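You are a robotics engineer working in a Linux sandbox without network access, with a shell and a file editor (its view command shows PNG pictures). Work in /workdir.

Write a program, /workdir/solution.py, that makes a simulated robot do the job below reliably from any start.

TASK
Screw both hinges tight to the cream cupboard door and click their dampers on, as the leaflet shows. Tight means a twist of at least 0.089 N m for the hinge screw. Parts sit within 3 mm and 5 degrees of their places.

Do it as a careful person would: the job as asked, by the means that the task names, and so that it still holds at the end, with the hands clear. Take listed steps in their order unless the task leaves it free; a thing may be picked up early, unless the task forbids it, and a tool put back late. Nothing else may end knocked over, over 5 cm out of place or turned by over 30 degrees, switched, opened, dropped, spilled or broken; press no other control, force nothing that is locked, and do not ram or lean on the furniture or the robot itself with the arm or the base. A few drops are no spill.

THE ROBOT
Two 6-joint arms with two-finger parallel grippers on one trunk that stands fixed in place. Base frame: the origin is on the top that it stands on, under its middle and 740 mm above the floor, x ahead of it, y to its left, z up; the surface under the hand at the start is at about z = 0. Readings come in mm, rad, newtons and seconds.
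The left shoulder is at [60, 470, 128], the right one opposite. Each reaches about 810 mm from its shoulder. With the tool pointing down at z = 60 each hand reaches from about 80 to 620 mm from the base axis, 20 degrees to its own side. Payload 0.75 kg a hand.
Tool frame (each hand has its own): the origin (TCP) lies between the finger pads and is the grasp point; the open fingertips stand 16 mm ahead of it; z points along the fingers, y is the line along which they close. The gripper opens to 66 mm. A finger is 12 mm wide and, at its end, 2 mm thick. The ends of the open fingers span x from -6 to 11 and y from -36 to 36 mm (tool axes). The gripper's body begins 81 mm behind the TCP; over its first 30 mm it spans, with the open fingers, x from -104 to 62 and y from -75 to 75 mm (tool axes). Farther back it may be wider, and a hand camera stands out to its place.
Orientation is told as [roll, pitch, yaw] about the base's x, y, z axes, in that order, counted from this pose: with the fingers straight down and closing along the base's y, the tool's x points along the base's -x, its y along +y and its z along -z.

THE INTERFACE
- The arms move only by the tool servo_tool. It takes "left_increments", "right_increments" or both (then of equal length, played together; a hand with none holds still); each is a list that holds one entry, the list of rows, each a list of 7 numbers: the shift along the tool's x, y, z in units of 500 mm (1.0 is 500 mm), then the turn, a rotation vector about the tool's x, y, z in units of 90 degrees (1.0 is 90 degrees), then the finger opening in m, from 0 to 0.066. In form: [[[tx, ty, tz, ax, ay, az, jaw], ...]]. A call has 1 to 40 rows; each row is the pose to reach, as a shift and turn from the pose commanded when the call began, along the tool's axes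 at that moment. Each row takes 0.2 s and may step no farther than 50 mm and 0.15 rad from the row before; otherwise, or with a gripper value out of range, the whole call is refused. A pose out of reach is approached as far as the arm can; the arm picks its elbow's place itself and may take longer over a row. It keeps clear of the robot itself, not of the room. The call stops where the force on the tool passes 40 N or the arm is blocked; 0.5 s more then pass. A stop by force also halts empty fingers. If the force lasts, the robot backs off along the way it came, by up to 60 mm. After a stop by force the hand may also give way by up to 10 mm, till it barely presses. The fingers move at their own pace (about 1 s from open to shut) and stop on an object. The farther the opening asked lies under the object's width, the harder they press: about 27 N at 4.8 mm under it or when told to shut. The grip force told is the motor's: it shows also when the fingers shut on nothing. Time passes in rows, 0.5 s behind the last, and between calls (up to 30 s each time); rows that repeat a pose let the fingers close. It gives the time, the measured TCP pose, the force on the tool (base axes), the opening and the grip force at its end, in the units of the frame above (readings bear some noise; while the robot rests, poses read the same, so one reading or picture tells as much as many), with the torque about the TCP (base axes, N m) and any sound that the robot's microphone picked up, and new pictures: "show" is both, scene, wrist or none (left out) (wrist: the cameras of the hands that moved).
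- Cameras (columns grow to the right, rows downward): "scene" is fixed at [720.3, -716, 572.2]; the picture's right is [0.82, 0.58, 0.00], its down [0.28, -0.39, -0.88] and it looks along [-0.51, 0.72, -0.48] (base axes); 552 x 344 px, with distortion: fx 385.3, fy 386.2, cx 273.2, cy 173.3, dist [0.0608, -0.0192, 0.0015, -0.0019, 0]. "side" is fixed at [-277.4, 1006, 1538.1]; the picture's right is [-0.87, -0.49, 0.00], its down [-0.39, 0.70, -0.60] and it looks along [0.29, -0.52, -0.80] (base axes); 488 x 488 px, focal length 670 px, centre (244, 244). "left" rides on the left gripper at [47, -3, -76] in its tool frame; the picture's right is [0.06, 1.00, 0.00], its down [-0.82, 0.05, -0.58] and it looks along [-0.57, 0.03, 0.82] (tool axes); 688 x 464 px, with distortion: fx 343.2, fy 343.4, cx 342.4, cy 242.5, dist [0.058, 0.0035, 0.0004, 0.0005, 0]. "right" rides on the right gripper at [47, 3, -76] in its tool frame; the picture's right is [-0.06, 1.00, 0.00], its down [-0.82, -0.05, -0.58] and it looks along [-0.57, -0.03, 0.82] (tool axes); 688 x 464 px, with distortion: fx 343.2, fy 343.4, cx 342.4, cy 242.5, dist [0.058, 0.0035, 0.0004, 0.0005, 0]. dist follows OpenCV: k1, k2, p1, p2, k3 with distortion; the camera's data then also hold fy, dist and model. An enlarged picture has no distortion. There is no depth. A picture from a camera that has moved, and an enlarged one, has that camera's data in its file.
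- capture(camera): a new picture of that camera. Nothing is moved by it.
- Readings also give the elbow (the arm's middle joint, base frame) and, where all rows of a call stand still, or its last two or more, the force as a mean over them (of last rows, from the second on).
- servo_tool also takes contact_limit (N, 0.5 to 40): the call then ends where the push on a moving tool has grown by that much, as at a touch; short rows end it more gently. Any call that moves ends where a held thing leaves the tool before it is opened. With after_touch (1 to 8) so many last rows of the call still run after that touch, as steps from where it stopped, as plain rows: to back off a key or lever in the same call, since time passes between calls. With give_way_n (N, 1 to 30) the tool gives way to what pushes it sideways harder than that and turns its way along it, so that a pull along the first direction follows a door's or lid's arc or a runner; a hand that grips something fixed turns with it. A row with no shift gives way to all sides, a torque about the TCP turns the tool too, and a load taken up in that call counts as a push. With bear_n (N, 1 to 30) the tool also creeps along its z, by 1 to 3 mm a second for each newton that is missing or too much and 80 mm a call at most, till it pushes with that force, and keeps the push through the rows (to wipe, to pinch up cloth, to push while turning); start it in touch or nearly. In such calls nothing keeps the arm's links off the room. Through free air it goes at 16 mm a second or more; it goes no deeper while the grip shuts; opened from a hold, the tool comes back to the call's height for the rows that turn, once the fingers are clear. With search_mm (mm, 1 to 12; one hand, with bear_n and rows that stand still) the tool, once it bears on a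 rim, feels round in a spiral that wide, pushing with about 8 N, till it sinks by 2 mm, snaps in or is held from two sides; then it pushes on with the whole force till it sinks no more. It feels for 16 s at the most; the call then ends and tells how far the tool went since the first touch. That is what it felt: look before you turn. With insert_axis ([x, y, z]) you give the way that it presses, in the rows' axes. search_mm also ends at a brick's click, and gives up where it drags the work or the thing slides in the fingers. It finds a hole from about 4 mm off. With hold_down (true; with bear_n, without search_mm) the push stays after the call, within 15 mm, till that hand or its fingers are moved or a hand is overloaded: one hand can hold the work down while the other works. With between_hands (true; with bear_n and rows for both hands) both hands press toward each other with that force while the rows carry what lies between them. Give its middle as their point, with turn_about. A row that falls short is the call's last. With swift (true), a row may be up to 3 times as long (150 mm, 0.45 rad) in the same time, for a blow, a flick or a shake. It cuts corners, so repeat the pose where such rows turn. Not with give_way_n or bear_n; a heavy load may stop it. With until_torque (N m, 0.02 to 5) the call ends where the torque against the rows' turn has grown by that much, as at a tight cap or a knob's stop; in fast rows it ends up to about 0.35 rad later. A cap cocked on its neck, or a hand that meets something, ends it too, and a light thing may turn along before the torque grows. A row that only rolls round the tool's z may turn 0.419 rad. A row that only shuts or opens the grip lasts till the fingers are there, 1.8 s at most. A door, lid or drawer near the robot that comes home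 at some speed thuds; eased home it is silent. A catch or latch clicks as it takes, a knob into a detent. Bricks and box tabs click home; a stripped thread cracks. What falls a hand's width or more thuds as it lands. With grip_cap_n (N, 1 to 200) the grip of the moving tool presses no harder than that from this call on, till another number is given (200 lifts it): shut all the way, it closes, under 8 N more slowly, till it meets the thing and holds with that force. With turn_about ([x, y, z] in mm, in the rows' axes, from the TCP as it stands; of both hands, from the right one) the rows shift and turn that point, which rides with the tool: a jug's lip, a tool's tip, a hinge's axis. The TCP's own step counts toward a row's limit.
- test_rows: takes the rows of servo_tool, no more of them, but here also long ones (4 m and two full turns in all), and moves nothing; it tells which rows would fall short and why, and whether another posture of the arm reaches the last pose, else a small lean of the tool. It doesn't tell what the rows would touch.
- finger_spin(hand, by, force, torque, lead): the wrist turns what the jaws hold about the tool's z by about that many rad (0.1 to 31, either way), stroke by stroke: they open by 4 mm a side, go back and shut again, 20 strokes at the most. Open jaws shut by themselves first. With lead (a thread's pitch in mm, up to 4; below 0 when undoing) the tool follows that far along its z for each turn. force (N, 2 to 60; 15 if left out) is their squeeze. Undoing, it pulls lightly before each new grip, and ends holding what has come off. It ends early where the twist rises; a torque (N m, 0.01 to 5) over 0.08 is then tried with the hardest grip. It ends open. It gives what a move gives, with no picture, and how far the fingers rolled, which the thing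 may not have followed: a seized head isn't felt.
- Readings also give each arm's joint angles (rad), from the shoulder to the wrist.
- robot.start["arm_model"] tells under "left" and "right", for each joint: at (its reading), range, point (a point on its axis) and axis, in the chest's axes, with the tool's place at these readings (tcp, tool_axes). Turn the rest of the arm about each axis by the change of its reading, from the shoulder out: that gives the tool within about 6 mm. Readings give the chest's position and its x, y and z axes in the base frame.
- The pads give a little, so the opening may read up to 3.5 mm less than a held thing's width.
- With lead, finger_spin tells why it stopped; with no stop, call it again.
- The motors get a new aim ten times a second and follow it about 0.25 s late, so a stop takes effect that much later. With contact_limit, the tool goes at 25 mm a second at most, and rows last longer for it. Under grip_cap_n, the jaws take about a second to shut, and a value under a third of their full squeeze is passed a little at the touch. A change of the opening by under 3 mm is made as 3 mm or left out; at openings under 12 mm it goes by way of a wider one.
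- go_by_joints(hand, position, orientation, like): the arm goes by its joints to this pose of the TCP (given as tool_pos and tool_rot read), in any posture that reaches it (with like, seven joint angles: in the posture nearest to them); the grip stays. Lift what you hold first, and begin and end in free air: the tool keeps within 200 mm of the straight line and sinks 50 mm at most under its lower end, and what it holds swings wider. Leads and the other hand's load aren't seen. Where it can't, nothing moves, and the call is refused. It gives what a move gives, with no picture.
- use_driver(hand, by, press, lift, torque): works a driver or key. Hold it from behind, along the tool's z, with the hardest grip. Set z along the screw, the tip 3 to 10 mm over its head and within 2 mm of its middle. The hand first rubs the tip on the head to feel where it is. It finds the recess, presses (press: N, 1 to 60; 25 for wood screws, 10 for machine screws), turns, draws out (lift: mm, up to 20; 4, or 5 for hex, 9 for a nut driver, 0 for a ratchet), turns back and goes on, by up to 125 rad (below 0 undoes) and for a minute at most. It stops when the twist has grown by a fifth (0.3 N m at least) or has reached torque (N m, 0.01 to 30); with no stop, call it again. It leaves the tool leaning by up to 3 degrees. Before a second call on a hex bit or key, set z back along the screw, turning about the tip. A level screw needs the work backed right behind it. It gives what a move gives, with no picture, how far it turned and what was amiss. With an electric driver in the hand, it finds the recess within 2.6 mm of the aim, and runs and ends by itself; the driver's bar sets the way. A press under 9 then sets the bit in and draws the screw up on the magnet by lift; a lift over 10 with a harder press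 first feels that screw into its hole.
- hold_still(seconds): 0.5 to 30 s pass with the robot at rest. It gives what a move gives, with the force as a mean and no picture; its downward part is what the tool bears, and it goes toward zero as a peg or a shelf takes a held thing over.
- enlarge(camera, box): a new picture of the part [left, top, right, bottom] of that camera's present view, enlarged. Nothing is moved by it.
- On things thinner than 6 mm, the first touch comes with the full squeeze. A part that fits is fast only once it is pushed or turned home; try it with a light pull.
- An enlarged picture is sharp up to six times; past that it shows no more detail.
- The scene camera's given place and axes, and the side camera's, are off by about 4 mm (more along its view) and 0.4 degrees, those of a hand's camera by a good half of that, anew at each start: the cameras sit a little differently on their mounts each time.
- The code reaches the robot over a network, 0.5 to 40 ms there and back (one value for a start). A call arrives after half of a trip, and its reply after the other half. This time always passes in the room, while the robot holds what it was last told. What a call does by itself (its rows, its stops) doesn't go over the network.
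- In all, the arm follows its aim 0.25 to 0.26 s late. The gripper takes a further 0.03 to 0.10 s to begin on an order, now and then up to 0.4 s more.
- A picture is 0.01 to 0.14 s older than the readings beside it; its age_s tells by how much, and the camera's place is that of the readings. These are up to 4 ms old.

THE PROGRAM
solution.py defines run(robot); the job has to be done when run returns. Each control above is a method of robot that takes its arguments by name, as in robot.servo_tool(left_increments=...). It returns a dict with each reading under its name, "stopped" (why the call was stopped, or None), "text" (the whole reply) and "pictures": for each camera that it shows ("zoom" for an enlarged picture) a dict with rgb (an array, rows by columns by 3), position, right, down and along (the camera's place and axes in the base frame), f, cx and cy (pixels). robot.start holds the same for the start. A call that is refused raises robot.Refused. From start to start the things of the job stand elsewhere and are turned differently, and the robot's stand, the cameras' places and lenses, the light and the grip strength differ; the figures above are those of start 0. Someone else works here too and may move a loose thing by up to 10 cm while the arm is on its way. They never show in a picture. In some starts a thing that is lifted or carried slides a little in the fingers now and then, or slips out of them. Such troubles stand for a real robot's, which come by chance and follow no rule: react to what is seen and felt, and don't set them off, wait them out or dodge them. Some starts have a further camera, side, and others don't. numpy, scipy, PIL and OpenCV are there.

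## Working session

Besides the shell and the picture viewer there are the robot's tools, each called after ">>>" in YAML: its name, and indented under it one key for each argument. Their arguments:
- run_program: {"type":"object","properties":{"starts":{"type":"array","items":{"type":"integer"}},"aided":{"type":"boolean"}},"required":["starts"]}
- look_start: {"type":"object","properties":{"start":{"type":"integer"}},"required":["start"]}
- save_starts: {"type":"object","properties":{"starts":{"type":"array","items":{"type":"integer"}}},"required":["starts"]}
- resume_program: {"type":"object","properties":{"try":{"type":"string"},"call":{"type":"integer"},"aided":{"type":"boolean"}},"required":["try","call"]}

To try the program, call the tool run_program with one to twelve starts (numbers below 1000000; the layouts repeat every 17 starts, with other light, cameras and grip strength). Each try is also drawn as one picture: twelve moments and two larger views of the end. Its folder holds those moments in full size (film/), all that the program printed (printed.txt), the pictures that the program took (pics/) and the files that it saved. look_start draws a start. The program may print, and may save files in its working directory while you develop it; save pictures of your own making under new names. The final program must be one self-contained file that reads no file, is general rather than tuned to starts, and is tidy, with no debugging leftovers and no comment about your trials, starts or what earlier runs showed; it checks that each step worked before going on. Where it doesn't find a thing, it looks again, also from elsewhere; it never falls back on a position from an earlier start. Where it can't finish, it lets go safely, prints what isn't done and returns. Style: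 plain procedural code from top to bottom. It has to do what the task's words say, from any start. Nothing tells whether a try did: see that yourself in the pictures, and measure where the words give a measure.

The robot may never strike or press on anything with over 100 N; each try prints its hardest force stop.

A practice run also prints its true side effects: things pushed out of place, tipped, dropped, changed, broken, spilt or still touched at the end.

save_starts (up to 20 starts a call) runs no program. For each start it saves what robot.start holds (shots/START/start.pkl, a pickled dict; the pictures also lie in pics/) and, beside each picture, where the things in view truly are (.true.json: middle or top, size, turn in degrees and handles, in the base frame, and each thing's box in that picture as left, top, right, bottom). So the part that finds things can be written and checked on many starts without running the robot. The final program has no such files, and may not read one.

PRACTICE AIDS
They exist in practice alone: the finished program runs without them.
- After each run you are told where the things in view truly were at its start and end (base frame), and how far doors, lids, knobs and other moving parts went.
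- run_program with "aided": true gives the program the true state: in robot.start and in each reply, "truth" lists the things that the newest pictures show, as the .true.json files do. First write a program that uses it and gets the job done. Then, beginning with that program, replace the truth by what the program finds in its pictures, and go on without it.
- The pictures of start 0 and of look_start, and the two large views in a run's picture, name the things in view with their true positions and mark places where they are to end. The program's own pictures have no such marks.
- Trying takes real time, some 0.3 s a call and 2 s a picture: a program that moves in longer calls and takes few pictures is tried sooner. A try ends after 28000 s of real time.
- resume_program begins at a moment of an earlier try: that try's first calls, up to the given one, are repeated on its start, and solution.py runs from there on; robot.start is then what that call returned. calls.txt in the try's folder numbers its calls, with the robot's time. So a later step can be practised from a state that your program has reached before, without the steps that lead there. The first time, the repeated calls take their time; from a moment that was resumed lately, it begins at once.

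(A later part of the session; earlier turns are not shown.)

```bash
cd /workdir && cat src/a_geometry.py src/b_motion.py
```

```text
"""Fits two cup hinges to the cupboard door, screws them tight and clicks their dampers on.

Lengths are in mm and angles in rad. Poses are 4 x 4 matrices in the work frame: its origin
lies on the table under the middle of the door, x points away from the robot and z up.
"""
import itertools

import cv2
import numpy as np
from scipy import ndimage
from scipy.optimize import least_squares
from scipy.spatial.distance import cdist
from scipy.spatial.transform import Rotation

# ---------------------------------------------------------------- geometry

UP = np.array([0.0, 0.0, 1.0])
DOWN = np.diag([-1.0, 1.0, -1.0])
inverse = np.linalg.inv
norm = np.linalg.norm


def turn(vector):
    return cv2.Rodrigues(np.array(vector, float))[0]


def turn_vector(rotation):
    return Rotation.from_matrix(rotation).as_rotvec()


def about_y(angle):
    c, s = np.cos(angle), np.sin(angle)
    return np.array([[c, 0, s], [0, 1, 0], [-s, 0, c]])


def about_z(angle):
    c, s = np.cos(angle), np.sin(angle)
    return np.array([[c, -s, 0], [s, c, 0], [0, 0, 1]])


def pose(position=(0, 0, 0), rotation=np.eye(3)):
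    matrix = np.eye(4)
    matrix[:3, :3] = rotation
    matrix[:3, 3] = position
    return matrix


def apply(frame, points):
    return np.asarray(points, float) @ frame[:3, :3].T + frame[:3, 3]


def shifted(frame, shift):
    return pose(frame[:3, 3] + shift, frame[:3, :3])


def nudged(frame, change):
    """The frame moved by a shift and turned by a rotation vector about its own origin."""
    return pose(frame[:3, 3] + change[:3], turn(change[3:]) @ frame[:3, :3])


def gap(goal, frame):
    """The change that nudges the frame onto the goal."""
    return np.r_[goal[:3, 3] - frame[:3, 3], turn_vector(goal[:3, :3] @ frame[:3, :3].T)]


def direction(vector):
    return vector / norm(vector)


def aligned(origin, axis, like):
    """The pose at an origin whose z runs along an axis, and whose y is nearest to that of another pose."""
    z = direction(axis)
    x = direction(np.cross(like[:3, 1], z))
    return pose(origin, np.column_stack([x, np.cross(z, x), z]))


def swivelled(frame, pivot, rotation):
    """The frame turned about one of its points and its own axes."""
    return frame @ pose(pivot, rotation) @ pose(-np.array(pivot))


def wrap(angle):
    return (angle + np.pi) % (2 * np.pi) - np.pi


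def heading(vector):
    return np.arctan2(vector[1], vector[0])


def level(angle):
    return np.array([np.cos(angle), np.sin(angle), 0.0])


def attitude(yaw, pitch=0.0, roll=0.0):
    """A tool rotation. At a positive pitch the fingers point back, toward the hand camera's side."""
    return about_z(yaw) @ about_y(pitch) @ turn([roll, 0, 0]) @ DOWN


def grid(xs, ys, zs):
    return np.stack(np.meshgrid(xs, ys, zs, indexing='ij'), -1).reshape(-1, 3).astype(float)


# ---------------------------------------------------------------- the arms' kinematics

SHOULDER = {'left': np.array([60.0, 470.0, 128.0]), 'right': np.array([60.0, -470.0, 128.0])}
UPPER_ARM = np.array([59.5, 0.0, 300.0])
FOREARM = 300.0
HAND = 199.8
LOWEST = np.array([-3.05, -1.81, 0.42, -3.05, -1.83, -3.05])
HIGHEST = np.array([3.05, 1.22, 3.1, 3.05, 2.19, 3.05])
MOUNT = {'left': pose([47, -2.8, -75.7], turn([-0.48984, -0.4622, 1.4595])),
         'right': pose([47, 2.8, -75.7], turn([-0.46875, -0.4986, 1.5743]))}


def chain(side, q):
    """Elbow, wrist, tool pose and joint axes in the base frame, as the motors read them."""
    waist = about_z(q[0])
    forearm = waist @ about_y(q[1] + q[2])
    rolled = forearm @ about_z(q[3])
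    hand = rolled @ about_y(q[4]) @ about_z(q[5])
    elbow = SHOULDER[side] + waist @ about_y(q[1]) @ UPPER_ARM
    wrist = elbow + FOREARM * forearm[:, 2]
    axes = np.array([UP, waist[:, 1], waist[:, 1], forearm[:, 2], rolled[:, 1], hand[:, 2]])
    return elbow, wrist, pose(wrist + HAND * hand[:, 2], hand), axes


def forward(side, q):
    return chain(side, q)[2]


def backward(side, tool, bent=1):
    """The elbow-up joint angles for a tool pose, with the wrist bent down (1) or up (-1).

    Beyond reach the arm comes out straight.
    """
    reach = tool[:3, 3] - HAND * tool[:3, 2] - SHOULDER[side]
    upper, span = norm(UPPER_ARM), norm(reach)
    kink = np.arctan2(UPPER_ARM[0], UPPER_ARM[2])
    bend = np.arccos(np.clip((span ** 2 - upper ** 2 - FOREARM ** 2) / (2 * upper * FOREARM), -1, 1))
    lift = np.arctan2(norm(reach[:2]), reach[2]) - np.arctan2(FOREARM * np.sin(bend), upper + FOREARM * np.cos(bend))
    rest = (about_z(heading(reach)) @ about_y(lift + bend)).T @ tool[:3, :3]
    return np.array([heading(reach), lift - kink, bend + kink, heading(bent * rest[:, 2]),
                     bent * np.arccos(np.clip(rest[2, 2], -1, 1)), np.arctan2(bent * rest[2, 1], -bent * rest[2, 0])])


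def loads(side, q):
    """The torque of the arm's own weight on each joint, roughly, in N m."""
    elbow, wrist, tool, axes = chain(side, q)
    masses = np.array([1.0, 0.9, 0.8])
    centres = np.array([(SHOULDER[side] + elbow) / 2, (elbow + wrist) / 2, apply(tool, [-10, 0, 80 - HAND])])
    pivots = np.array([SHOULDER[side], SHOULDER[side], elbow, wrist, wrist, wrist])
    carried = np.array([[1, 1, 1], [1, 1, 1], [0, 1, 1], [0, 0, 1], [0, 0, 1], [0, 0, 1]]) * masses
    levers = carried @ centres - carried.sum(1)[:, None] * pivots
    return 9.81e-3 * (axes[:, 1] * levers[:, 0] - axes[:, 0] * levers[:, 1])


def tool_at(arm, q):
    """Where the tool truly is when the motors read q."""
    return arm['base'] @ forward(arm['side'], q + arm['offset'])


def joints_for(arm, tool):
    """What the motors read when the tool truly is at this pose."""
    return backward(arm['side'], inverse(arm['base']) @ tool, arm['bent']) - arm['offset']


def within_range(q, margin=0.05):
    return bool(np.all(q > LOWEST + margin) and np.all(q < HIGHEST - margin) and abs(q[4]) > 0.2 + margin)


def tool_now(arm):
    return tool_at(arm, arm['q'])


def camera_now(arm):
    return tool_now(arm) @ arm['mount']


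# ---------------------------------------------------------------- moving an arm

SAG = np.array([0, -1.2, -9.5, 0, 0, 0]) * 1e-3
SAG_PER_LOAD = np.array([0, -2.6, 0, -17, -8, 0]) * 1e-3
FRICTION = np.array([4.5, 4.1, 7.0, 1.5, 1.0, 4.0]) * 1e-3
FRICTION_PER_LOAD = np.array([0, 1.13, 0, 0, 0, 0]) * 1e-3
COMPLIANCE = np.array([13.2, 3.0, 4.0, 13.6, 6.5, 80.0]) * 1e-3      # rad for each N m
STEP = np.array([1.6, 1.6, 2.5, 0.4, 0.4, 2.5]) * 1e-3      # the least that a joint can be moved by
DRIFT_LIMIT = np.array([8, 8, 6, 0.05, 0.05, 0.05])


def new_arms(reply):
    arms = {side: dict(side=side, base=np.eye(4), offset=np.zeros(6), mount=MOUNT[side], fit=np.zeros(18), views=[], creams=[],
                       drag=np.zeros((2, 6)), jaw=66.0, load=None, weight=0.0, heard='', failures=[]) for side in SHOULDER}
    arms['left']['other'], arms['right']['other'] = arms['right'], arms['left']
    take_readings(arms['left'], reply)
    for arm in arms.values():
        lose_aim(arm)
    return arms


def take_readings(mover, reply):
    """Notes what both arms read, as the one that rests sags a little too."""
    mover['heard'] += str(reply.get('heard', ''))
    for arm in (mover, mover['other']):
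        side = arm['side']
        rotation = Rotation.from_euler('xyz', reply[side + '_tool_rot']).as_matrix() @ DOWN
        arm['bent'] = 1 if reply[side + '_joint angles'][5] >= 0 else -1
        arm['q'] = backward(side, pose(reply[side + '_tool_pos'], rotation), arm['bent'])
        arm['width'] = float(reply[side + '_grip_width'])
        arm['reply'] = reply


def lag(arm, q, way):
    """How far the aim has to lead each joint that moves this way (-1, 0 or 1) against sag and friction."""
    weight = loads(arm['side'], q)
    learned = (arm['drag'][0] * (1 - way) + arm['drag'][1] * (1 + way)) / 2
    return (SAG + SAG_PER_LOAD * weight + (FRICTION + FRICTION_PER_LOAD * abs(weight)) * way + learned
            + strain(arm, q, UP * arm['weight']))


def strain(arm, q, force, point=(0, 0, 0)):
    """How far the aim has to lead the joints for a point of the tool to push with this force."""
    elbow, wrist, tool, axes = chain(arm['side'], q)
    levers = apply(tool, point) - np.array([SHOULDER[arm['side']]] * 2 + [elbow] + [wrist] * 3)
    return COMPLIANCE * (axes * np.cross(levers / 1000, force)).sum(1)


def synchronise(robot, arm):
    """Gives the motors a known aim again after a call that changed it. For free air only."""
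    aim = arm['q'] + lag(arm, arm['q'], np.zeros(6))
    tool = forward(arm['side'], aim)
    angles = Rotation.from_matrix(tool[:3, :3] @ DOWN).as_euler('xyz')
    try:
        reply = robot.go_by_joints(hand=arm['side'], position=tool[:3, 3].tolist(), orientation=angles.tolist(),
                                   like=list(arm['reply'][arm['side'] + '_joint angles']))
    except robot.Refused:
        return
    take_readings(arm, reply)
    arm['aim'], arm['synced'] = aim, not reply['stopped']


def lose_aim(arm):
    arm['aim'], arm['synced'] = arm['q'] + lag(arm, arm['q'], np.zeros(6)), False


def play(robot, arm, aims):
    """Sends the motors through these aims, one a row. False if the arm was stopped on its way."""
    side, steps, last = arm['side'], [], arm['aim']
    for aim in aims:
        change = gap(forward(side, aim), forward(side, last))
        count = int(max(norm(change[:3]) / 42, norm(change[3:]) / 0.13, abs(aim - last).max() / 0.13)) + 1
        steps += [last + (aim - last) * (i + 1) / count for i in range(count)]
        last = aim
    while steps:
        origin, rows = inverse(forward(side, arm['aim'])), []
        while steps and len(rows) < 40 and (not rows or norm(rows[-1][3:6]) < 1.6):
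            arm['aim'] = steps.pop(0)
            row = origin @ forward(side, arm['aim'])
            rows.append(np.r_[row[:3, 3] / 500, turn_vector(row[:3, :3]) / (np.pi / 2), arm['jaw'] / 1000].tolist())
        reply = robot.servo_tool(**{side + '_increments': [rows]})
        take_readings(arm, reply)
        if reply['stopped'] or any('out of reach' in key for key in reply):
            lose_aim(arm)
            return False
    return True


def leads(arm, start, path):
    """The aims that take the joints from start through a list of readings, ahead by their lag."""
    aims, way, last = [], np.zeros(6), start
    for i, q in enumerate(path):
        ahead = path[min(i + 1, len(path) - 1)] - last
        moving = abs(ahead) > STEP
        way, last = np.where(moving, np.sign(ahead), way), np.where(moving, q, last)
        aims.append(q + lag(arm, q, way))
    return aims


def eased(count):
    """Fractions of a way that starts briskly and ends gently."""
    t = np.arange(1, count + 1) / count
    return 1 - (1 - t) ** 2 * (1 + t)


def swing(robot, arm, stops):
    """Turns the joints evenly through a list of readings, and learns their lag at its end anew."""
    path, last = [], arm['q']
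    for q in stops:
        change = q - last
        length = norm(gap(forward(arm['side'], q), forward(arm['side'], last))[:3])
        path += [last + change * t for t in eased(int(max(abs(change).max() / 0.1, length / 32)) + 2)]
        last = q
    if not play(robot, arm, leads(arm, arm['q'], path)):
        return False
    miss = np.clip(last - arm['q'], -0.008, 0.008) * (abs(change) > 0.04)
    arm['drag'] += miss * np.array([np.where(change < 0, 0.4, 0.15), np.where(change > 0, 0.4, 0.15)])
    return True


def slide(robot, arm, goal, speed=12.0):
    """Moves the tool along a straight line, by about speed mm a row."""
    here = tool_now(arm)
    change = gap(goal, here)
    count = int(max(norm(change[:3]), norm(change[3:]) * 200) / speed) + 2
    path = [joints_for(arm, nudged(here, change * t)) for t in eased(count)]
    return all(within_range(q, 0.0) for q in path) and play(robot, arm, leads(arm, arm['q'], path))


def rise(robot, arm, height, speed=12.0):
    return slide(robot, arm, shifted(tool_now(arm), UP * height), speed)


def stroke(arm, end, depth):
    """The aims that rise, swing a little aside and come straight down to a pose, and those that go on by a depth."""
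    aside, height = np.cross(UP, level(arm['q'][0])), tool_now(arm)[2, 3] - end[2, 3]
    way = [(up, off) for up, off in ((3, 0), (10, 0), (16, 3)) if up > height]
    way += [(20, 7), (20, 3.5), (18, 0), (13.5, 0), (9, 0), (4.5, 0), (0, 0)]
    beyond = [(-down, 0) for down in np.linspace(0, depth, int(depth / 2.5) + 2)[1:]]
    path = [joints_for(arm, shifted(end, UP * up + aside * off)) for up, off in way + beyond]
    aims = leads(arm, arm['q'], path) if all(within_range(q, 0.0) for q in path) else []
    return aims[:len(way)], aims[len(way):]


def hover(robot, arm, goal, point, tolerance, depth):
    """Comes down on the goal again and again till a point of the tool is right over its place.

    The joints stick and slip on short ways, but end alike after like strokes.
    Gives the aims that go on down by the depth, or None if the arm can't get there.
    """
    correction, hub = np.zeros(6), pose(point)
    for attempt, gain in enumerate((0.8, 0.6, 0.4, 0.3, 0.3, 0.3, 0.3, 0.3)):
        approach, plunge = stroke(arm, nudged(goal @ hub, correction) @ inverse(hub), depth)
        if not approach or not play(robot, arm, approach):
            return None
        miss = gap(goal @ hub, tool_now(arm) @ hub)
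        if norm(miss[:2]) < tolerance * (1 + 0.15 * attempt) and abs(miss[2]) < tolerance + 1:
            break
        correction = np.clip(correction + miss * gain, -DRIFT_LIMIT, DRIFT_LIMIT)
    return plunge


def relax(robot, arm):
    """Stops pressing, and stays in place."""
    return play(robot, arm, [arm['q'] + lag(arm, arm['q'], np.zeros(6))] * 2)


def set_jaw(robot, arm, width):
    """Opens or shuts the fingers and waits till they rest."""
    arm['jaw'] = float(width)
    for _ in range(4):
        before = arm['width']
        play(robot, arm, [arm['aim']] * 3)
        if abs(arm['width'] - width) < 1.0 or abs(arm['width'] - before) < 0.4:
            break
```

```bash
cd /workdir && cat src/c_door.py src/d_parts.py
```

```text
# ---------------------------------------------------------------- pictures


def project(picture, points, camera=None):
    camera = picture['pose'] if camera is None else camera
    local = (np.asarray(points, float) - camera[:3, 3]) @ camera[:3, :3]
    depth = np.maximum(local[..., 2], 1e-3)
    x, y = local[..., 0] / depth, local[..., 1] / depth
    if 'dist' in picture:
        k1, k2, p1, p2, k3 = picture['dist']
        r2 = np.minimum(x * x + y * y, 4)
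        scale = 1 + r2 * (k1 + r2 * (k2 + r2 * k3))
        x, y = x * scale + 2 * p1 * x * y + p2 * (r2 + 2 * x * x), y * scale + p1 * (r2 + 2 * y * y) + 2 * p2 * x * y
    return np.stack([picture['f'] * x + picture['cx'], picture.get('fy', picture['f']) * y + picture['cy']], -1)


def rays(picture, pixels):
    matrix = np.array([[picture['f'], 0, picture['cx']], [0, picture.get('fy', picture['f']), picture['cy']], [0, 0, 1]])
    flat = cv2.undistortPoints(np.array(pixels, float).reshape(-1, 1, 2), matrix,
                               np.array(picture.get('dist', np.zeros(5)), float)).reshape(-1, 2)
    return np.c_[flat, np.ones(len(flat))] @ picture['pose'][:3, :3].T


def on_plane(picture, pixels, height):
    eye, ways = picture['pose'][:3, 3], rays(picture, pixels)
    return eye + ways * ((height - eye[2]) / np.minimum(ways[:, 2], -0.05))[:, None]


def sample(image, pixels):
    """The image's values at these pixels, and zero outside of it."""
    flat = np.clip(pixels, -9, 9999).astype(np.float32).reshape(-1, 2)
    block = np.vstack([flat, np.zeros((-len(flat) % 512, 2), np.float32)]).reshape(-1, 512, 2)
    values = cv2.remap(image, block, None, cv2.INTER_LINEAR)
    return values.reshape((-1,) + image.shape[2:])[:len(flat)].reshape(pixels.shape[:-1] + image.shape[2:])


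def blurred(image, sigma):
    return cv2.GaussianBlur(np.asarray(image, np.float32), (0, 0), sigma)


def finger_points(width, sign):
    """Corners of one finger in the tool frame."""
    sections = [(16, -2.6, 6.9, 1.8), (-10, -7, 12, 9), (-45, -16, 20, 24), (-81, -20, 20, 26)]
    return np.array([[x, sign * (width / 2 + y), z] for z, x0, x1, thick in sections
                     for x in (x0, x1) for y in (0, thick)], float)


def without_fingers(picture, arm):
    """The picture with this arm's fingers taken out of its mask of free pixels."""
    free = picture['free'].astype(np.uint8)
    for sign in (-1, 1):
        corners = project(picture, apply(tool_now(arm), finger_points(arm['width'], sign)[:12]))
        cv2.fillConvexPoly(free, cv2.convexHull(np.clip(corners, -9999, 9999).astype(np.int32)), 0)
    return dict(picture, free=cv2.erode(free, np.ones((9, 9), np.uint8), borderValue=0).astype(np.float32))


def dress(picture, arm):
    """Adds the camera's true pose, and a mask of what the hand's own fingers leave free."""
    return without_fingers(dict(picture, pose=camera_now(arm), free=np.ones(picture['rgb'].shape[:2])), arm)


def look(robot, arm):
    return dress(robot.capture(camera=arm['side'])['pictures'][arm['side']], arm)


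def zoom(robot, arm, centre, radius):
    """An enlarged picture of the ball round a point, or None if that is out of view."""
    lens, camera = robot.start['pictures'][arm['side']], camera_now(arm)
    middle = project(lens, centre, camera)
    half = max(39.0, lens['f'] * radius / max((centre - camera[:3, 3]) @ camera[:3, 2], 30))
    size = np.array(lens['rgb'].shape[1::-1])
    if np.any(middle < 0) or np.any(middle > size):
        return None
    half = np.minimum([1.48 * half, half], size / 2)
    middle = np.clip(middle, half, size - half)
    box = np.r_[middle - half, middle + half].round().astype(int).tolist()
    return dress(robot.enlarge(camera=arm['side'], box=box)['pictures']['zoom'], arm)


# ---------------------------------------------------------------- the door, and calibration on it

DOOR_HALF = np.array([123.0, 173.0])
DOOR_TOP = 18.0
BORES = np.array([[-100.5, 100.0, DOOR_TOP], [-100.5, -100.0, DOOR_TOP]])
BORE_RADIUS = 17.4
SCREW_PLACES = np.array([[6.0, 24.0, 0.0], [6.0, -24.0, 0.0]])       # from the middle of a cup
PILOTS = (BORES[:, None] + SCREW_PLACES).reshape(-1, 3)
CALIBRATION_SPREAD = np.r_[[0.04] * 6, [3, 3, 5, 0.005, 0.005, 0.005], [60, 60, 5, 0.008, 0.008, 0.05]]


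def ring(centre, radius, count):
    angles = np.arange(count) * 2 * np.pi / count
    outward = np.c_[np.cos(angles), np.sin(angles), np.zeros(count)]
    return np.asarray(centre, float) + radius * outward, outward


def outline(corners, height, spacing):
    """Points along a counter-clockwise polygon, with their outward normals."""
    points, normals = [], []
    for a, b in zip(np.array(corners, float), np.roll(corners, -1, 0)):
        count = max(1, int(round(norm(b - a) / spacing)))
        for t in (np.arange(count) + 0.5) / count:
            points.append([*(a + (b - a) * t), height])
            normals.append(np.array([b[1] - a[1], a[0] - b[0], 0]) / norm(b - a))
    return np.array(points), np.array(normals)


def rectangle(x0, x1, y0, y1):
    return [(x0, y0), (x1, y0), (x1, y1), (x0, y1)]


def door_edges():
    """Points on the rim of the door's top face, with normals that point away from the cream."""
    parts = [outline(rectangle(-DOOR_HALF[0], DOOR_HALF[0], -DOOR_HALF[1], DOOR_HALF[1]), DOOR_TOP, 6.5)]
    for bore in BORES:
        points, outward = ring(bore, BORE_RADIUS, 28)
        parts.append((points, -outward))
    return np.vstack([p for p, _ in parts]), np.vstack([n for _, n in parts])


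def edge_normals(picture, points, normals, tangents, camera=None):
    """The pixels of edge points and the edges' normals in the picture."""
    pixels = project(picture, points, camera)
    along = project(picture, points + 0.3 * tangents, camera) - pixels
    across = np.stack([along[..., 1], -along[..., 0]], -1) / (norm(along, axis=-1)[..., None] + 1e-9)
    side = ((project(picture, points + 0.3 * normals, camera) - pixels) * across).sum(-1)
    return pixels, across * np.where(side < 0, -1, 1)[..., None]


def peaks(strength, offsets):
    """For each row the offset of its highest value, finer than the sampling, and that value."""
    best = np.clip(strength.argmax(1), 1, len(offsets) - 2)
    a, b, c = (strength[np.arange(len(best)), best + k] for k in (-1, 0, 1))
    fine = np.clip(0.5 * (a - c) / np.minimum(a - 2 * b + c, -1e-6), -1, 1)
    return offsets[best] + fine * (offsets[1] - offsets[0]), b


def find_pilots(picture, camera, green, cream):
    """Which pilot holes show as dark dots near their expected pixels, and where."""
    found, pixels = [], []
    for i, expected in enumerate(project(picture, PILOTS, camera)):
        radius = picture['f'] * 2.3 / max((PILOTS[i] - camera[:3, 3]) @ camera[:3, 2], 30)
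        half = int(2 * radius + 7)
        x, y = expected.round().astype(int) - half
        patch = green[max(y, 0):max(y + 2 * half + 1, 0), max(x, 0):max(x + 2 * half + 1, 0)]
        if patch.shape != (2 * half + 1, 2 * half + 1):
            continue
        labels, count = ndimage.label(patch < 0.8 * cream)
        for label in range(1, count + 1):
            dot = labels == label
            if dot.sum() != dot[1:-1, 1:-1].sum() or dot.sum() > 12 * radius ** 2 + 20:
                continue
            dot = ndimage.binary_dilation(dot, iterations=2)
            around = np.median(patch[ndimage.binary_dilation(dot) & ~dot])
            weights = np.clip(around - patch, 0, 0.5 * around) * dot + 1e-9
            centre = np.array(ndimage.center_of_mass(weights))[::-1] + (x, y)
            if norm(centre - expected) < 4:
                found.append(i)
                pixels.append(centre)
    return found, np.array(pixels).reshape(-1, 2)


def swing_onto_door(picture, green, cream, points, normals):
    """Turns the camera till the door's rim lies between cream and table."""
    rgb, camera = picture['rgb'].astype(np.float32), picture['pose']
    red = (rgb[..., 0] > 1.2 * rgb[..., 2]) & (green < 0.8 * cream)
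    for width, step, count in ((7.5, 0.044, 3), (3.75, 0.017, 2)):
        inner, outer = blurred(green > 0.85 * cream, width / 3), blurred(red, width / 3)
        span = np.arange(-count, count + 1) * step
        cameras = [camera @ pose(rotation=turn(v)) for v in grid(span, span, span)]
        camera = max(cameras, key=lambda c: (sample(inner, project(picture, points - normals * width, c))
                                             * sample(outer, project(picture, points + normals * width, c))).sum())
    return camera


def locate_camera(picture, rough):
    """The camera's pose from the door's rim, bores and pilot holes, with its weights; None if it is unsure."""
    green, camera = blurred(picture['rgb'][..., 1], 0.7), picture['pose']
    points, normals = door_edges()
    tangents, on_bore = np.cross(normals, UP), cdist(points, BORES).min(1) < BORE_RADIUS + 1
    face = project(picture, grid(np.linspace(-80, 100, 8), np.linspace(-150, 150, 8), [DOOR_TOP]))
    face = face[sample(picture['free'], face) > 0.5]
    if len(face) < 6:
        return None
    cream = np.percentile(sample(green, face), 80)
    if rough:
        camera = swing_onto_door(picture, green, cream, points, normals)
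    for reach in (16, 12, 8, 5, 3, 2)[0 if rough else 2:]:
        pixels, across = edge_normals(picture, points, normals, tangents, camera)
        offsets = np.arange(-reach - 3, reach + 3.01, 0.5)
        profile = sample(green, pixels[:, None] + offsets[:, None] * across[:, None])
        inside = np.c_[np.repeat(profile[:, :1], 3, 1), profile[:, :-7]] > 0.8 * cream
        drop = (profile[:, :-4] - profile[:, 4:]) * inside * (1 - 0.3 * abs(offsets[2:-2]) / (reach + 3))
        offset, strength = peaks(drop, offsets[2:-2])
        seen = pixels + offset[:, None] * across
        beyond = sample(picture['rgb'], seen + 3 * across).astype(float)
        side_face = ((project(picture, points * [1, 1, 0], camera) - pixels) * across).sum(1)
        usable = (sample(picture['free'], seen) > 0.9) & (on_bore | (reach > 8) | (side_face < 0.5) | (side_face > reach + 2))
        good = usable & (strength > 0.08 * cream) & (abs(offset) < reach) & (on_bore | (beyond[:, 0] > 1.15 * beyond[:, 2]))
        if good.sum() < 40:
            return None
        pilots, dots = find_pilots(picture, camera, green, cream) if reach < 6 else ([], np.zeros((0, 2)))

        def errors(change):
            moved = nudged(camera, change * [1, 1, 1, 0.01, 0.01, 0.01])
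            return np.r_[((project(picture, points[good], moved) - seen[good]) * across[good]).sum(1),
                         2 * (project(picture, PILOTS[pilots], moved) - dots).ravel(), 0.003 * change]

        fit = least_squares(errors, np.zeros(6), loss='cauchy', f_scale=reach / 5, max_nfev=12)
        camera = nudged(camera, fit.x * [1, 1, 1, 0.01, 0.01, 0.01])
    if np.median(abs(fit.fun)) > 0.35 or np.sum(on_bore & good & (abs(offset) < 1)) < 0.4 * np.sum(on_bore & usable):
        return None
    information = fit.jac.T @ fit.jac / 0.4 ** 2
    spread = np.linalg.inv(information) + np.diag([0.1, 0.1, 0.1, 0.06, 0.06, 0.06]) ** 2
    return camera, np.linalg.cholesky(np.linalg.inv(spread)).T * [1, 1, 1, 100, 100, 100]


def set_calibration(arm, fit):
    values = fit * CALIBRATION_SPREAD
    arm.update(fit=fit, offset=values[:6], mount=MOUNT[arm['side']] @ pose(values[6:9], turn(values[9:12])),
               base=pose(values[12:15], turn(values[15:])) @ arm['first base'])


def calibrate(arm):
    """Fits joint offsets, camera mount and the arm's place to all its views of the door."""
    def errors(fit):
        set_calibration(arm, fit)
        return np.concatenate([fit] + [weights @ gap(tool_at(arm, q) @ arm['mount'], camera)
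                                       for q, camera, weights in arm['views']])

    fit = least_squares(errors, arm['fit'], loss='soft_l1' if len(arm['views']) < 8 else 'cauchy', f_scale=2.0, max_nfev=10, ftol=1e-3)
    set_calibration(arm, fit.x)
    return np.median(abs(fit.fun[18:]))


def find_door(picture):
    """The door's rough pose, from the largest cream patch of about its size; None without one."""
    cells = grid(np.arange(200, 680, 3), np.arange(-400, 400, 3), [DOOR_TOP]).reshape(160, -1, 3)
    pixels = project(picture, cells)
    rgb = sample(picture['rgb'], pixels).astype(np.float32)
    bright = np.percentile(rgb[..., 1][rgb[..., 1] > 0], 93)
    cream = (rgb[..., 1] > 0.75 * bright) & (rgb[..., 1] > 0.88 * rgb[..., 0]) & (rgb[..., 2] < 0.97 * rgb[..., 1])
    hidden = sample(picture['free'], pixels) < 0.5
    votes = np.where(hidden, 0, np.where(cream, 1, -1)).astype(np.float32)
    size = (2 * DOOR_HALF[::-1] / 3).astype(int)
    score = cv2.blur(votes, tuple(size), borderType=cv2.BORDER_CONSTANT)
    best = np.unravel_index(score.argmax(), score.shape)
    return pose(cells[best] * [1, 1, 0]) if score.max() > 0.25 else None


# ---------------------------------------------------------------- the shapes of the parts

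HINGE_ARM_TOP = 16.0
SOCKET = -49.7
DAMPER_TOP = 17.1
SCREW_LENGTH = 15.0
HEAD_HEIGHT = 4.0
BLOCK_TOP = 70.0
DRIVER_TIP = np.array([0, 0, -144.0])       # from where its handle is gripped
STANDING = 150.0        # the height of that point while the driver stands in the tool block


def flat_edges(parts):
    points, normals = (np.vstack(column) for column in zip(*parts))
    return points, normals, np.cross(normals, UP)


def hinge_edges():
    """The edges of a hinge's upper faces. Its origin is on the flange over the cup; its arm runs along -x."""
    half = [(19.4, 11.7), (14, 28.5), (12.5, 31), (10, 32), (1.5, 32), (-1, 30.7), (-2.2, 28.3), (-5.8, 19),
            (-15.6, 14.2), (-17.3, 12.5)]
    flange = outline([(x, -y) for x, y in half[::-1]] + half, 0, 3.0)
    pocket = outline(rectangle(-13.2, 12.2, -9.5, 9.5), 0, 3.0)
    parts = [(points[points[:, 0] > limit], normals[points[:, 0] > limit])
             for (points, normals), limit in ((flange, -17), (pocket, -6))]
    parts += [outline(rectangle(-88.3, -20.3, -8.4, 8.4), HINGE_ARM_TOP, 3.0),
              outline(rectangle(SOCKET - 7.2, SOCKET + 7.2, -4.5, 4.5), HINGE_ARM_TOP, 3.0)]
    parts += [ring(place, 3.05, 14) for place in SCREW_PLACES]
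    parts += [ring([x, 0, HINGE_ARM_TOP], 3.4, 14) for x in (-66, -81)]
    return flat_edges(parts)


HINGE_EDGES = hinge_edges()


def hinge_model(eye):
    """The edges of the hinge that its own arm does not hide from an eye in its frame."""
    points = HINGE_EDGES[0]
    seen = np.ones(len(points), bool)
    for height in (2.0, 9.0, HINGE_ARM_TOP):
        crossing = points + (eye - points) * (height / max(eye[2], 30.0))
        seen &= (points[:, 2] > 1) | (crossing[:, 0] > -17) | (abs(crossing[:, 1]) > 9.5)
    return [column[seen] for column in HINGE_EDGES]


def silhouette(solids, eye, spacing):
    """The outline, as an eye sees it, of convex solids that are each given by their corner points."""
    view = (solids[0].mean(0) - eye) / norm(solids[0].mean(0) - eye)
    right = np.cross(view, np.eye(3)[abs(view).argmin()])
    axes = np.array([right, np.cross(view, right)]) / norm(right)

    def flat(points):
        return ((points - eye) @ axes.T / ((points - eye) @ view)[:, None] * 1000).astype(np.float32)

    hulls = [solid[cv2.convexHull(flat(solid), returnPoints=False).ravel()] for solid in solids]
    edges = []
    for hull in hulls:
        sides = np.roll(hull, -1, 0) - hull
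        ends = np.cumsum(norm(sides, axis=1))
        marks = np.arange(spacing / 2, ends[-1], spacing)
        side = np.searchsorted(ends, marks)
        tangents = sides[side] / norm(sides[side], axis=1)[:, None]
        points = hull[side] + sides[side] - tangents * (ends[side] - marks)[:, None]
        others = [flat(other) for other in hulls if other is not hull]
        clear = [all(cv2.pointPolygonTest(other, tuple(p.tolist()), True) < -1 for other in others) for p in flat(points)]
        edges.append(np.c_[points, np.cross(tangents, view), tangents][clear])
    return np.hsplit(np.vstack(edges), 3)


def turned_solid(profile):
    return np.vstack([ring([0, 0, z], radius, 16)[0] for z, radius in profile])


def box_solid(x, y, z0, z1, rounding=0.0):
    """The corner points of a box with rounded edges that stands round the z axis."""
    ball = grid(*[[-1, 0, 1]] * 3)
    ball = ball[norm(ball, axis=1) > 0]
    corners = grid([rounding - x, x - rounding], [rounding - y, y - rounding], [z0 + rounding, z1 - rounding])
    return (corners[:, None] + rounding * ball / norm(ball, axis=1)[:, None]).reshape(-1, 3)


HEAD_SOLID = turned_solid([(0, 4.5), (2.7, 4.5), (3.6, 4.0), (HEAD_HEIGHT, 3.2)])
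SCREW_SOLIDS = [HEAD_SOLID, turned_solid([(0, 2.35), (1.5 - SCREW_LENGTH, 2.35), (-SCREW_LENGTH, 1.65)])]
DAMPER_SOLIDS = [box_solid(21, 11.4, 7, DAMPER_TOP, 1.6), box_solid(18, 11.4, 0, 9, 0.3),
                 turned_solid([(19, 4), (33, 4), (34, 3)]) @ about_y(np.pi / 2).T + [0, 0, 12.3]]
BIT_SOLIDS = [turned_solid([(0, 0.9), (6.5, 2.9), (23.5, 2.9)]), turned_solid([(23.5, 3.4), (60, 3.4)])]
HANDLE_SOLID = box_solid(21, 21, -34, 76, 6)


def screw_model(eye):
    """A screw's outline. Its origin is under its head, and its tip points along -z."""
    return silhouette(SCREW_SOLIDS, eye, 0.7)


def started_model(eye):
    """What shows of a screw that stands in its hole."""
    edges = screw_model(eye)
    return [column[edges[0][:, 2] > -8] for column in edges]


def shank_model(eye):
    """What shows of a screw below the fingers that hold it."""
    edges = screw_model(eye)
    return [column[edges[0][:, 2] < -3] for column in edges]


def screw_hole_model(eye):
    """The rim of a screw's hole in the flange of a hinge."""
    return flat_edges([ring([0, 0, 0], 3.2, 36)])


def head_model(eye):
    return silhouette([HEAD_SOLID], eye, 0.5)


def damper_model(eye):
    """A damper's outline. Its origin is under the middle of its body, and its plunger points along x."""
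    return silhouette(DAMPER_SOLIDS, eye, 1.5)


def handle_model(eye):
    """The outline of the electric driver's handle, about the point where it is gripped; z runs up its shaft."""
    return silhouette([HANDLE_SOLID], eye, 2.5)


def bit_model(eye):
    edges = silhouette(BIT_SOLIDS, eye, 0.7)
    return [column[edges[0][:, 2] < 26] for column in edges]



# ---------------------------------------------------------------- fitting shapes to pictures


def contrast(picture, sigma):
    """The picture's colours on a scale where equal ratios are equal steps, with hue stressed, and its roughness if it has one."""
    red, green, blue = np.log(blurred(picture['rgb'], sigma) + 12).transpose(2, 0, 1)
    colours = np.dstack([green, 2.5 * (red - green), 1.5 * (green - blue)])
    return np.dstack([0.25 * colours, blurred(picture['rough'], sigma)]) if 'rough' in picture else colours


def roughened(picture, place):
    """Adds a map of what is not smooth in the picture. A thread at this place shows whole in it, whatever it mirrors."""
    scale, image = picture['f'] / norm(place - picture['pose'][:3, 3]), contrast(picture, 1.0)
    slopes = sum(cv2.Sobel(image, cv2.CV_32F, *order, scale=0.125) ** 2 for order in ((1, 0), (0, 1)))
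    slope = blurred(np.sqrt(slopes @ [1, 0.3, 0.3]), 0.08 * scale)
    rough = slope ** 4 / (slope ** 4 + max(3 * np.median(slope), 0.1 / scale) ** 4)
    brush = cv2.getStructuringElement(cv2.MORPH_ELLIPSE, (int(0.7 * scale) | 1,) * 2)
    return dict(picture, rough=cv2.erode(cv2.morphologyEx(rough, cv2.MORPH_CLOSE, brush), brush))


def green_only(picture):
    """The picture with all that is green in white, and all else in black."""
    red, green, blue = np.log(blurred(picture['rgb'], 0.8) + 8).transpose(2, 0, 1)
    greenness = np.clip(np.minimum(green - red - 0.12, 2 * (green - blue) + 0.05) / 0.25, 0, 1)
    return dict(picture, rgb=np.dstack([40 * np.exp(1.5 * greenness)] * 3))


def edge_pixels(picture, model, frame):
    """The model's edge points in its own frame, their pixels and their normals in the picture."""
    local, normals, tangents = model(apply(inverse(frame), picture['pose'][:3, 3]))
    return (local, *edge_normals(picture, apply(frame, local), normals @ frame[:3, :3].T, tangents @ frame[:3, :3].T))


def fit_edges(picture, model, frame, spread, reaches, axes):
    """Moves a frame till its model's edges lie on those in the picture.

    spread tells how far the frame may be off along and about the given axes; reaches are in mm.
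    Returns the frame and the share of the edges in view that were found.
    """
    image, change, share = contrast(picture, 1.0), np.zeros(6), 0.0

    def moved(values):
        return nudged(frame, ((values * spread).reshape(2, 3) @ axes.T).ravel())

    for reach in reaches:
        local, pixels, across = edge_pixels(picture, model, moved(change))
        scale = picture['f'] / np.mean((apply(moved(change), local) - picture['pose'][:3, 3]) @ picture['pose'][:3, 2])
        span = max(reach * scale, 2.0)
        offsets = np.linspace(-span, span, int(4 * span) + 1)
        line = pixels[:, None] + offsets[:, None] * across[:, None]
        step = norm(sample(image, line + 1.2 * across[:, None]) - sample(image, line - 1.2 * across[:, None]), axis=-1)
        offset, strength = peaks(np.minimum(step, 0.15 + 0.3 * step) * (1 - 0.5 * (offsets / span) ** 2), offsets)
        visible = sample(picture['free'], line[:, [0, -1]]).min(1) > 0.9
        good = visible & (strength > 0.04) & (abs(offset) < 0.9 * span)
        if good.sum() < 12:
            return frame, 0.0
        seen = pixels + offset[:, None] * across

        def errors(values):
            return ((project(picture, apply(moved(values), local[good])) - seen[good]) * across[good]).sum(1) / scale

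        def cost(values):
            miss = errors(values) / (reach / 4)
            return np.r_[np.sign(miss) * np.sqrt(np.log1p(miss ** 2)), values]

        change = least_squares(cost, change, max_nfev=10).x
        share = np.sum(abs(errors(change)) < 0.6 * span / scale) / visible.sum()
    return moved(change), share


def edge_maps(picture, shrink):
    """How clear an edge the shrunk picture has at each pixel, for eight directions of its normal."""
    image = cv2.resize(contrast(picture, max(0.6, 0.6 * shrink)), None, fx=1 / shrink, fy=1 / shrink, interpolation=cv2.INTER_AREA)
    free = cv2.resize(picture['free'].astype(np.float32), image.shape[1::-1], interpolation=cv2.INTER_AREA)
    dx, dy = (cv2.Sobel(image, cv2.CV_32F, *order, scale=0.125) for order in ((1, 0), (0, 1)))
    slopes = np.array([norm(dx * np.cos(a) + dy * np.sin(a), axis=-1) for a in np.arange(8) * np.pi / 8])
    clear = np.maximum(slopes - 1.5 * np.roll(slopes, 4, 0), 0)
    return clear / (clear + 0.03) * free


def search(picture, model, frames, radius, step, lying):
    """Slides each frame's model about the picture by up to radius mm. Gives (score, frame) pairs, the best first.

    A frame that is lying keeps its height; any other keeps its distance from the camera.
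    """
    eye, along = picture['pose'][:3, 3], picture['pose'][:3, 2]
    middle = model(apply(inverse(frames[0]), eye))[0].mean(0)
    scale = picture['f'] / max((apply(frames[0], middle) - eye) @ along, 30)
    shrink = max(1.0, step * scale)
    half = int(radius * scale / shrink) + 1
    maps = np.pad(edge_maps(picture, shrink), ((0, 0), (half, half), (half, half)))
    size, results = 2 * half + 1, []
    for frame in frames:
        local, pixels, across = edge_pixels(picture, model, frame)
        ways = np.round(np.arctan2(across[:, 1], across[:, 0]) * 8 / np.pi).astype(int) % 8
        total = np.zeros((size, size), np.float32)
        for (x, y), way in zip(np.round((pixels + 0.5) / shrink - 0.5).astype(int), ways):
            if 0 <= y <= maps.shape[1] - size and 0 <= x <= maps.shape[2] - size:
                total += maps[way, y:y + size, x:x + size]
        offset = (np.array(np.unravel_index(total.argmax(), total.shape))[::-1] - half) * shrink
        centre = apply(frame, middle)
        pixel = project(picture, centre) + offset
        found = on_plane(picture, pixel, centre[2]) if lying else eye + rays(picture, pixel) * ((centre - eye) @ along)
        in_view = max(sample(picture['free'], pixels + offset).sum(), 0.6 * len(local))
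        results.append((total.max() / in_view, shifted(frame, found[0] - centre)))
    return sorted(results, key=lambda result: -result[0])


def best_fit(picture, model, frames, radius, step, spread, axes, lying):
    """How well the model fits the picture near one of the frames at best, and its pose there."""
    fits = []
    for _, frame in search(picture, model, frames, radius, step, lying)[:3]:
        frame, share = fit_edges(picture, model, frame, np.array(spread), step * np.array([3.0, 1.6, 0.9, 0.6]), axes)
        fits.append((share * search(picture, model, [frame], 0, step, lying)[0][0], frame))
    return max(fits, key=lambda fit: fit[0])


def match(picture, model, frames, radius, step, spread, axes=np.eye(3), lying=False):
    """The pose near one of the frames at which the model shows in the picture, or None. step is its grain, in mm."""
    if picture is None:
        return None
    quality, frame = best_fit(picture, model, frames, radius, step, spread, axes, lying)
    return frame if quality > 0.36 else None


def register(picture, arm, model, frame, radius, step):
    """Shifts the arm's calibration and its picture till a thing that is known to be at this pose shows there."""
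    found = match(picture, model, [frame], radius, step, [1, 1, 1, 0, 0, 0])
    if found is not None:
        sight, error = direction((frame - picture['pose'])[:3, 3]), (found - frame)[:3, 3]
        arm['base'] = shifted(arm['base'], sight * (error @ sight) - error)
        picture['pose'] = camera_now(arm)
    return found is not None


def placed_by_two_views(first, frame, second, again, length):
    """The pose of a rod that shows at a frame in one picture, moved along the lines of sight till it lines up in another too."""
    eye, other_eye = first['pose'][:3, 3], second['pose'][:3, 3]
    across = np.cross(again[:3, 2], again[:3, 3] - other_eye)
    start, end = (eye + sight * (across @ (other_eye - eye)) / (across @ sight)
                  for sight in apply(frame, [[0, 0, 0], [0, 0, length]]) - eye)
    return aligned(start, (end - start) / length, frame)
```

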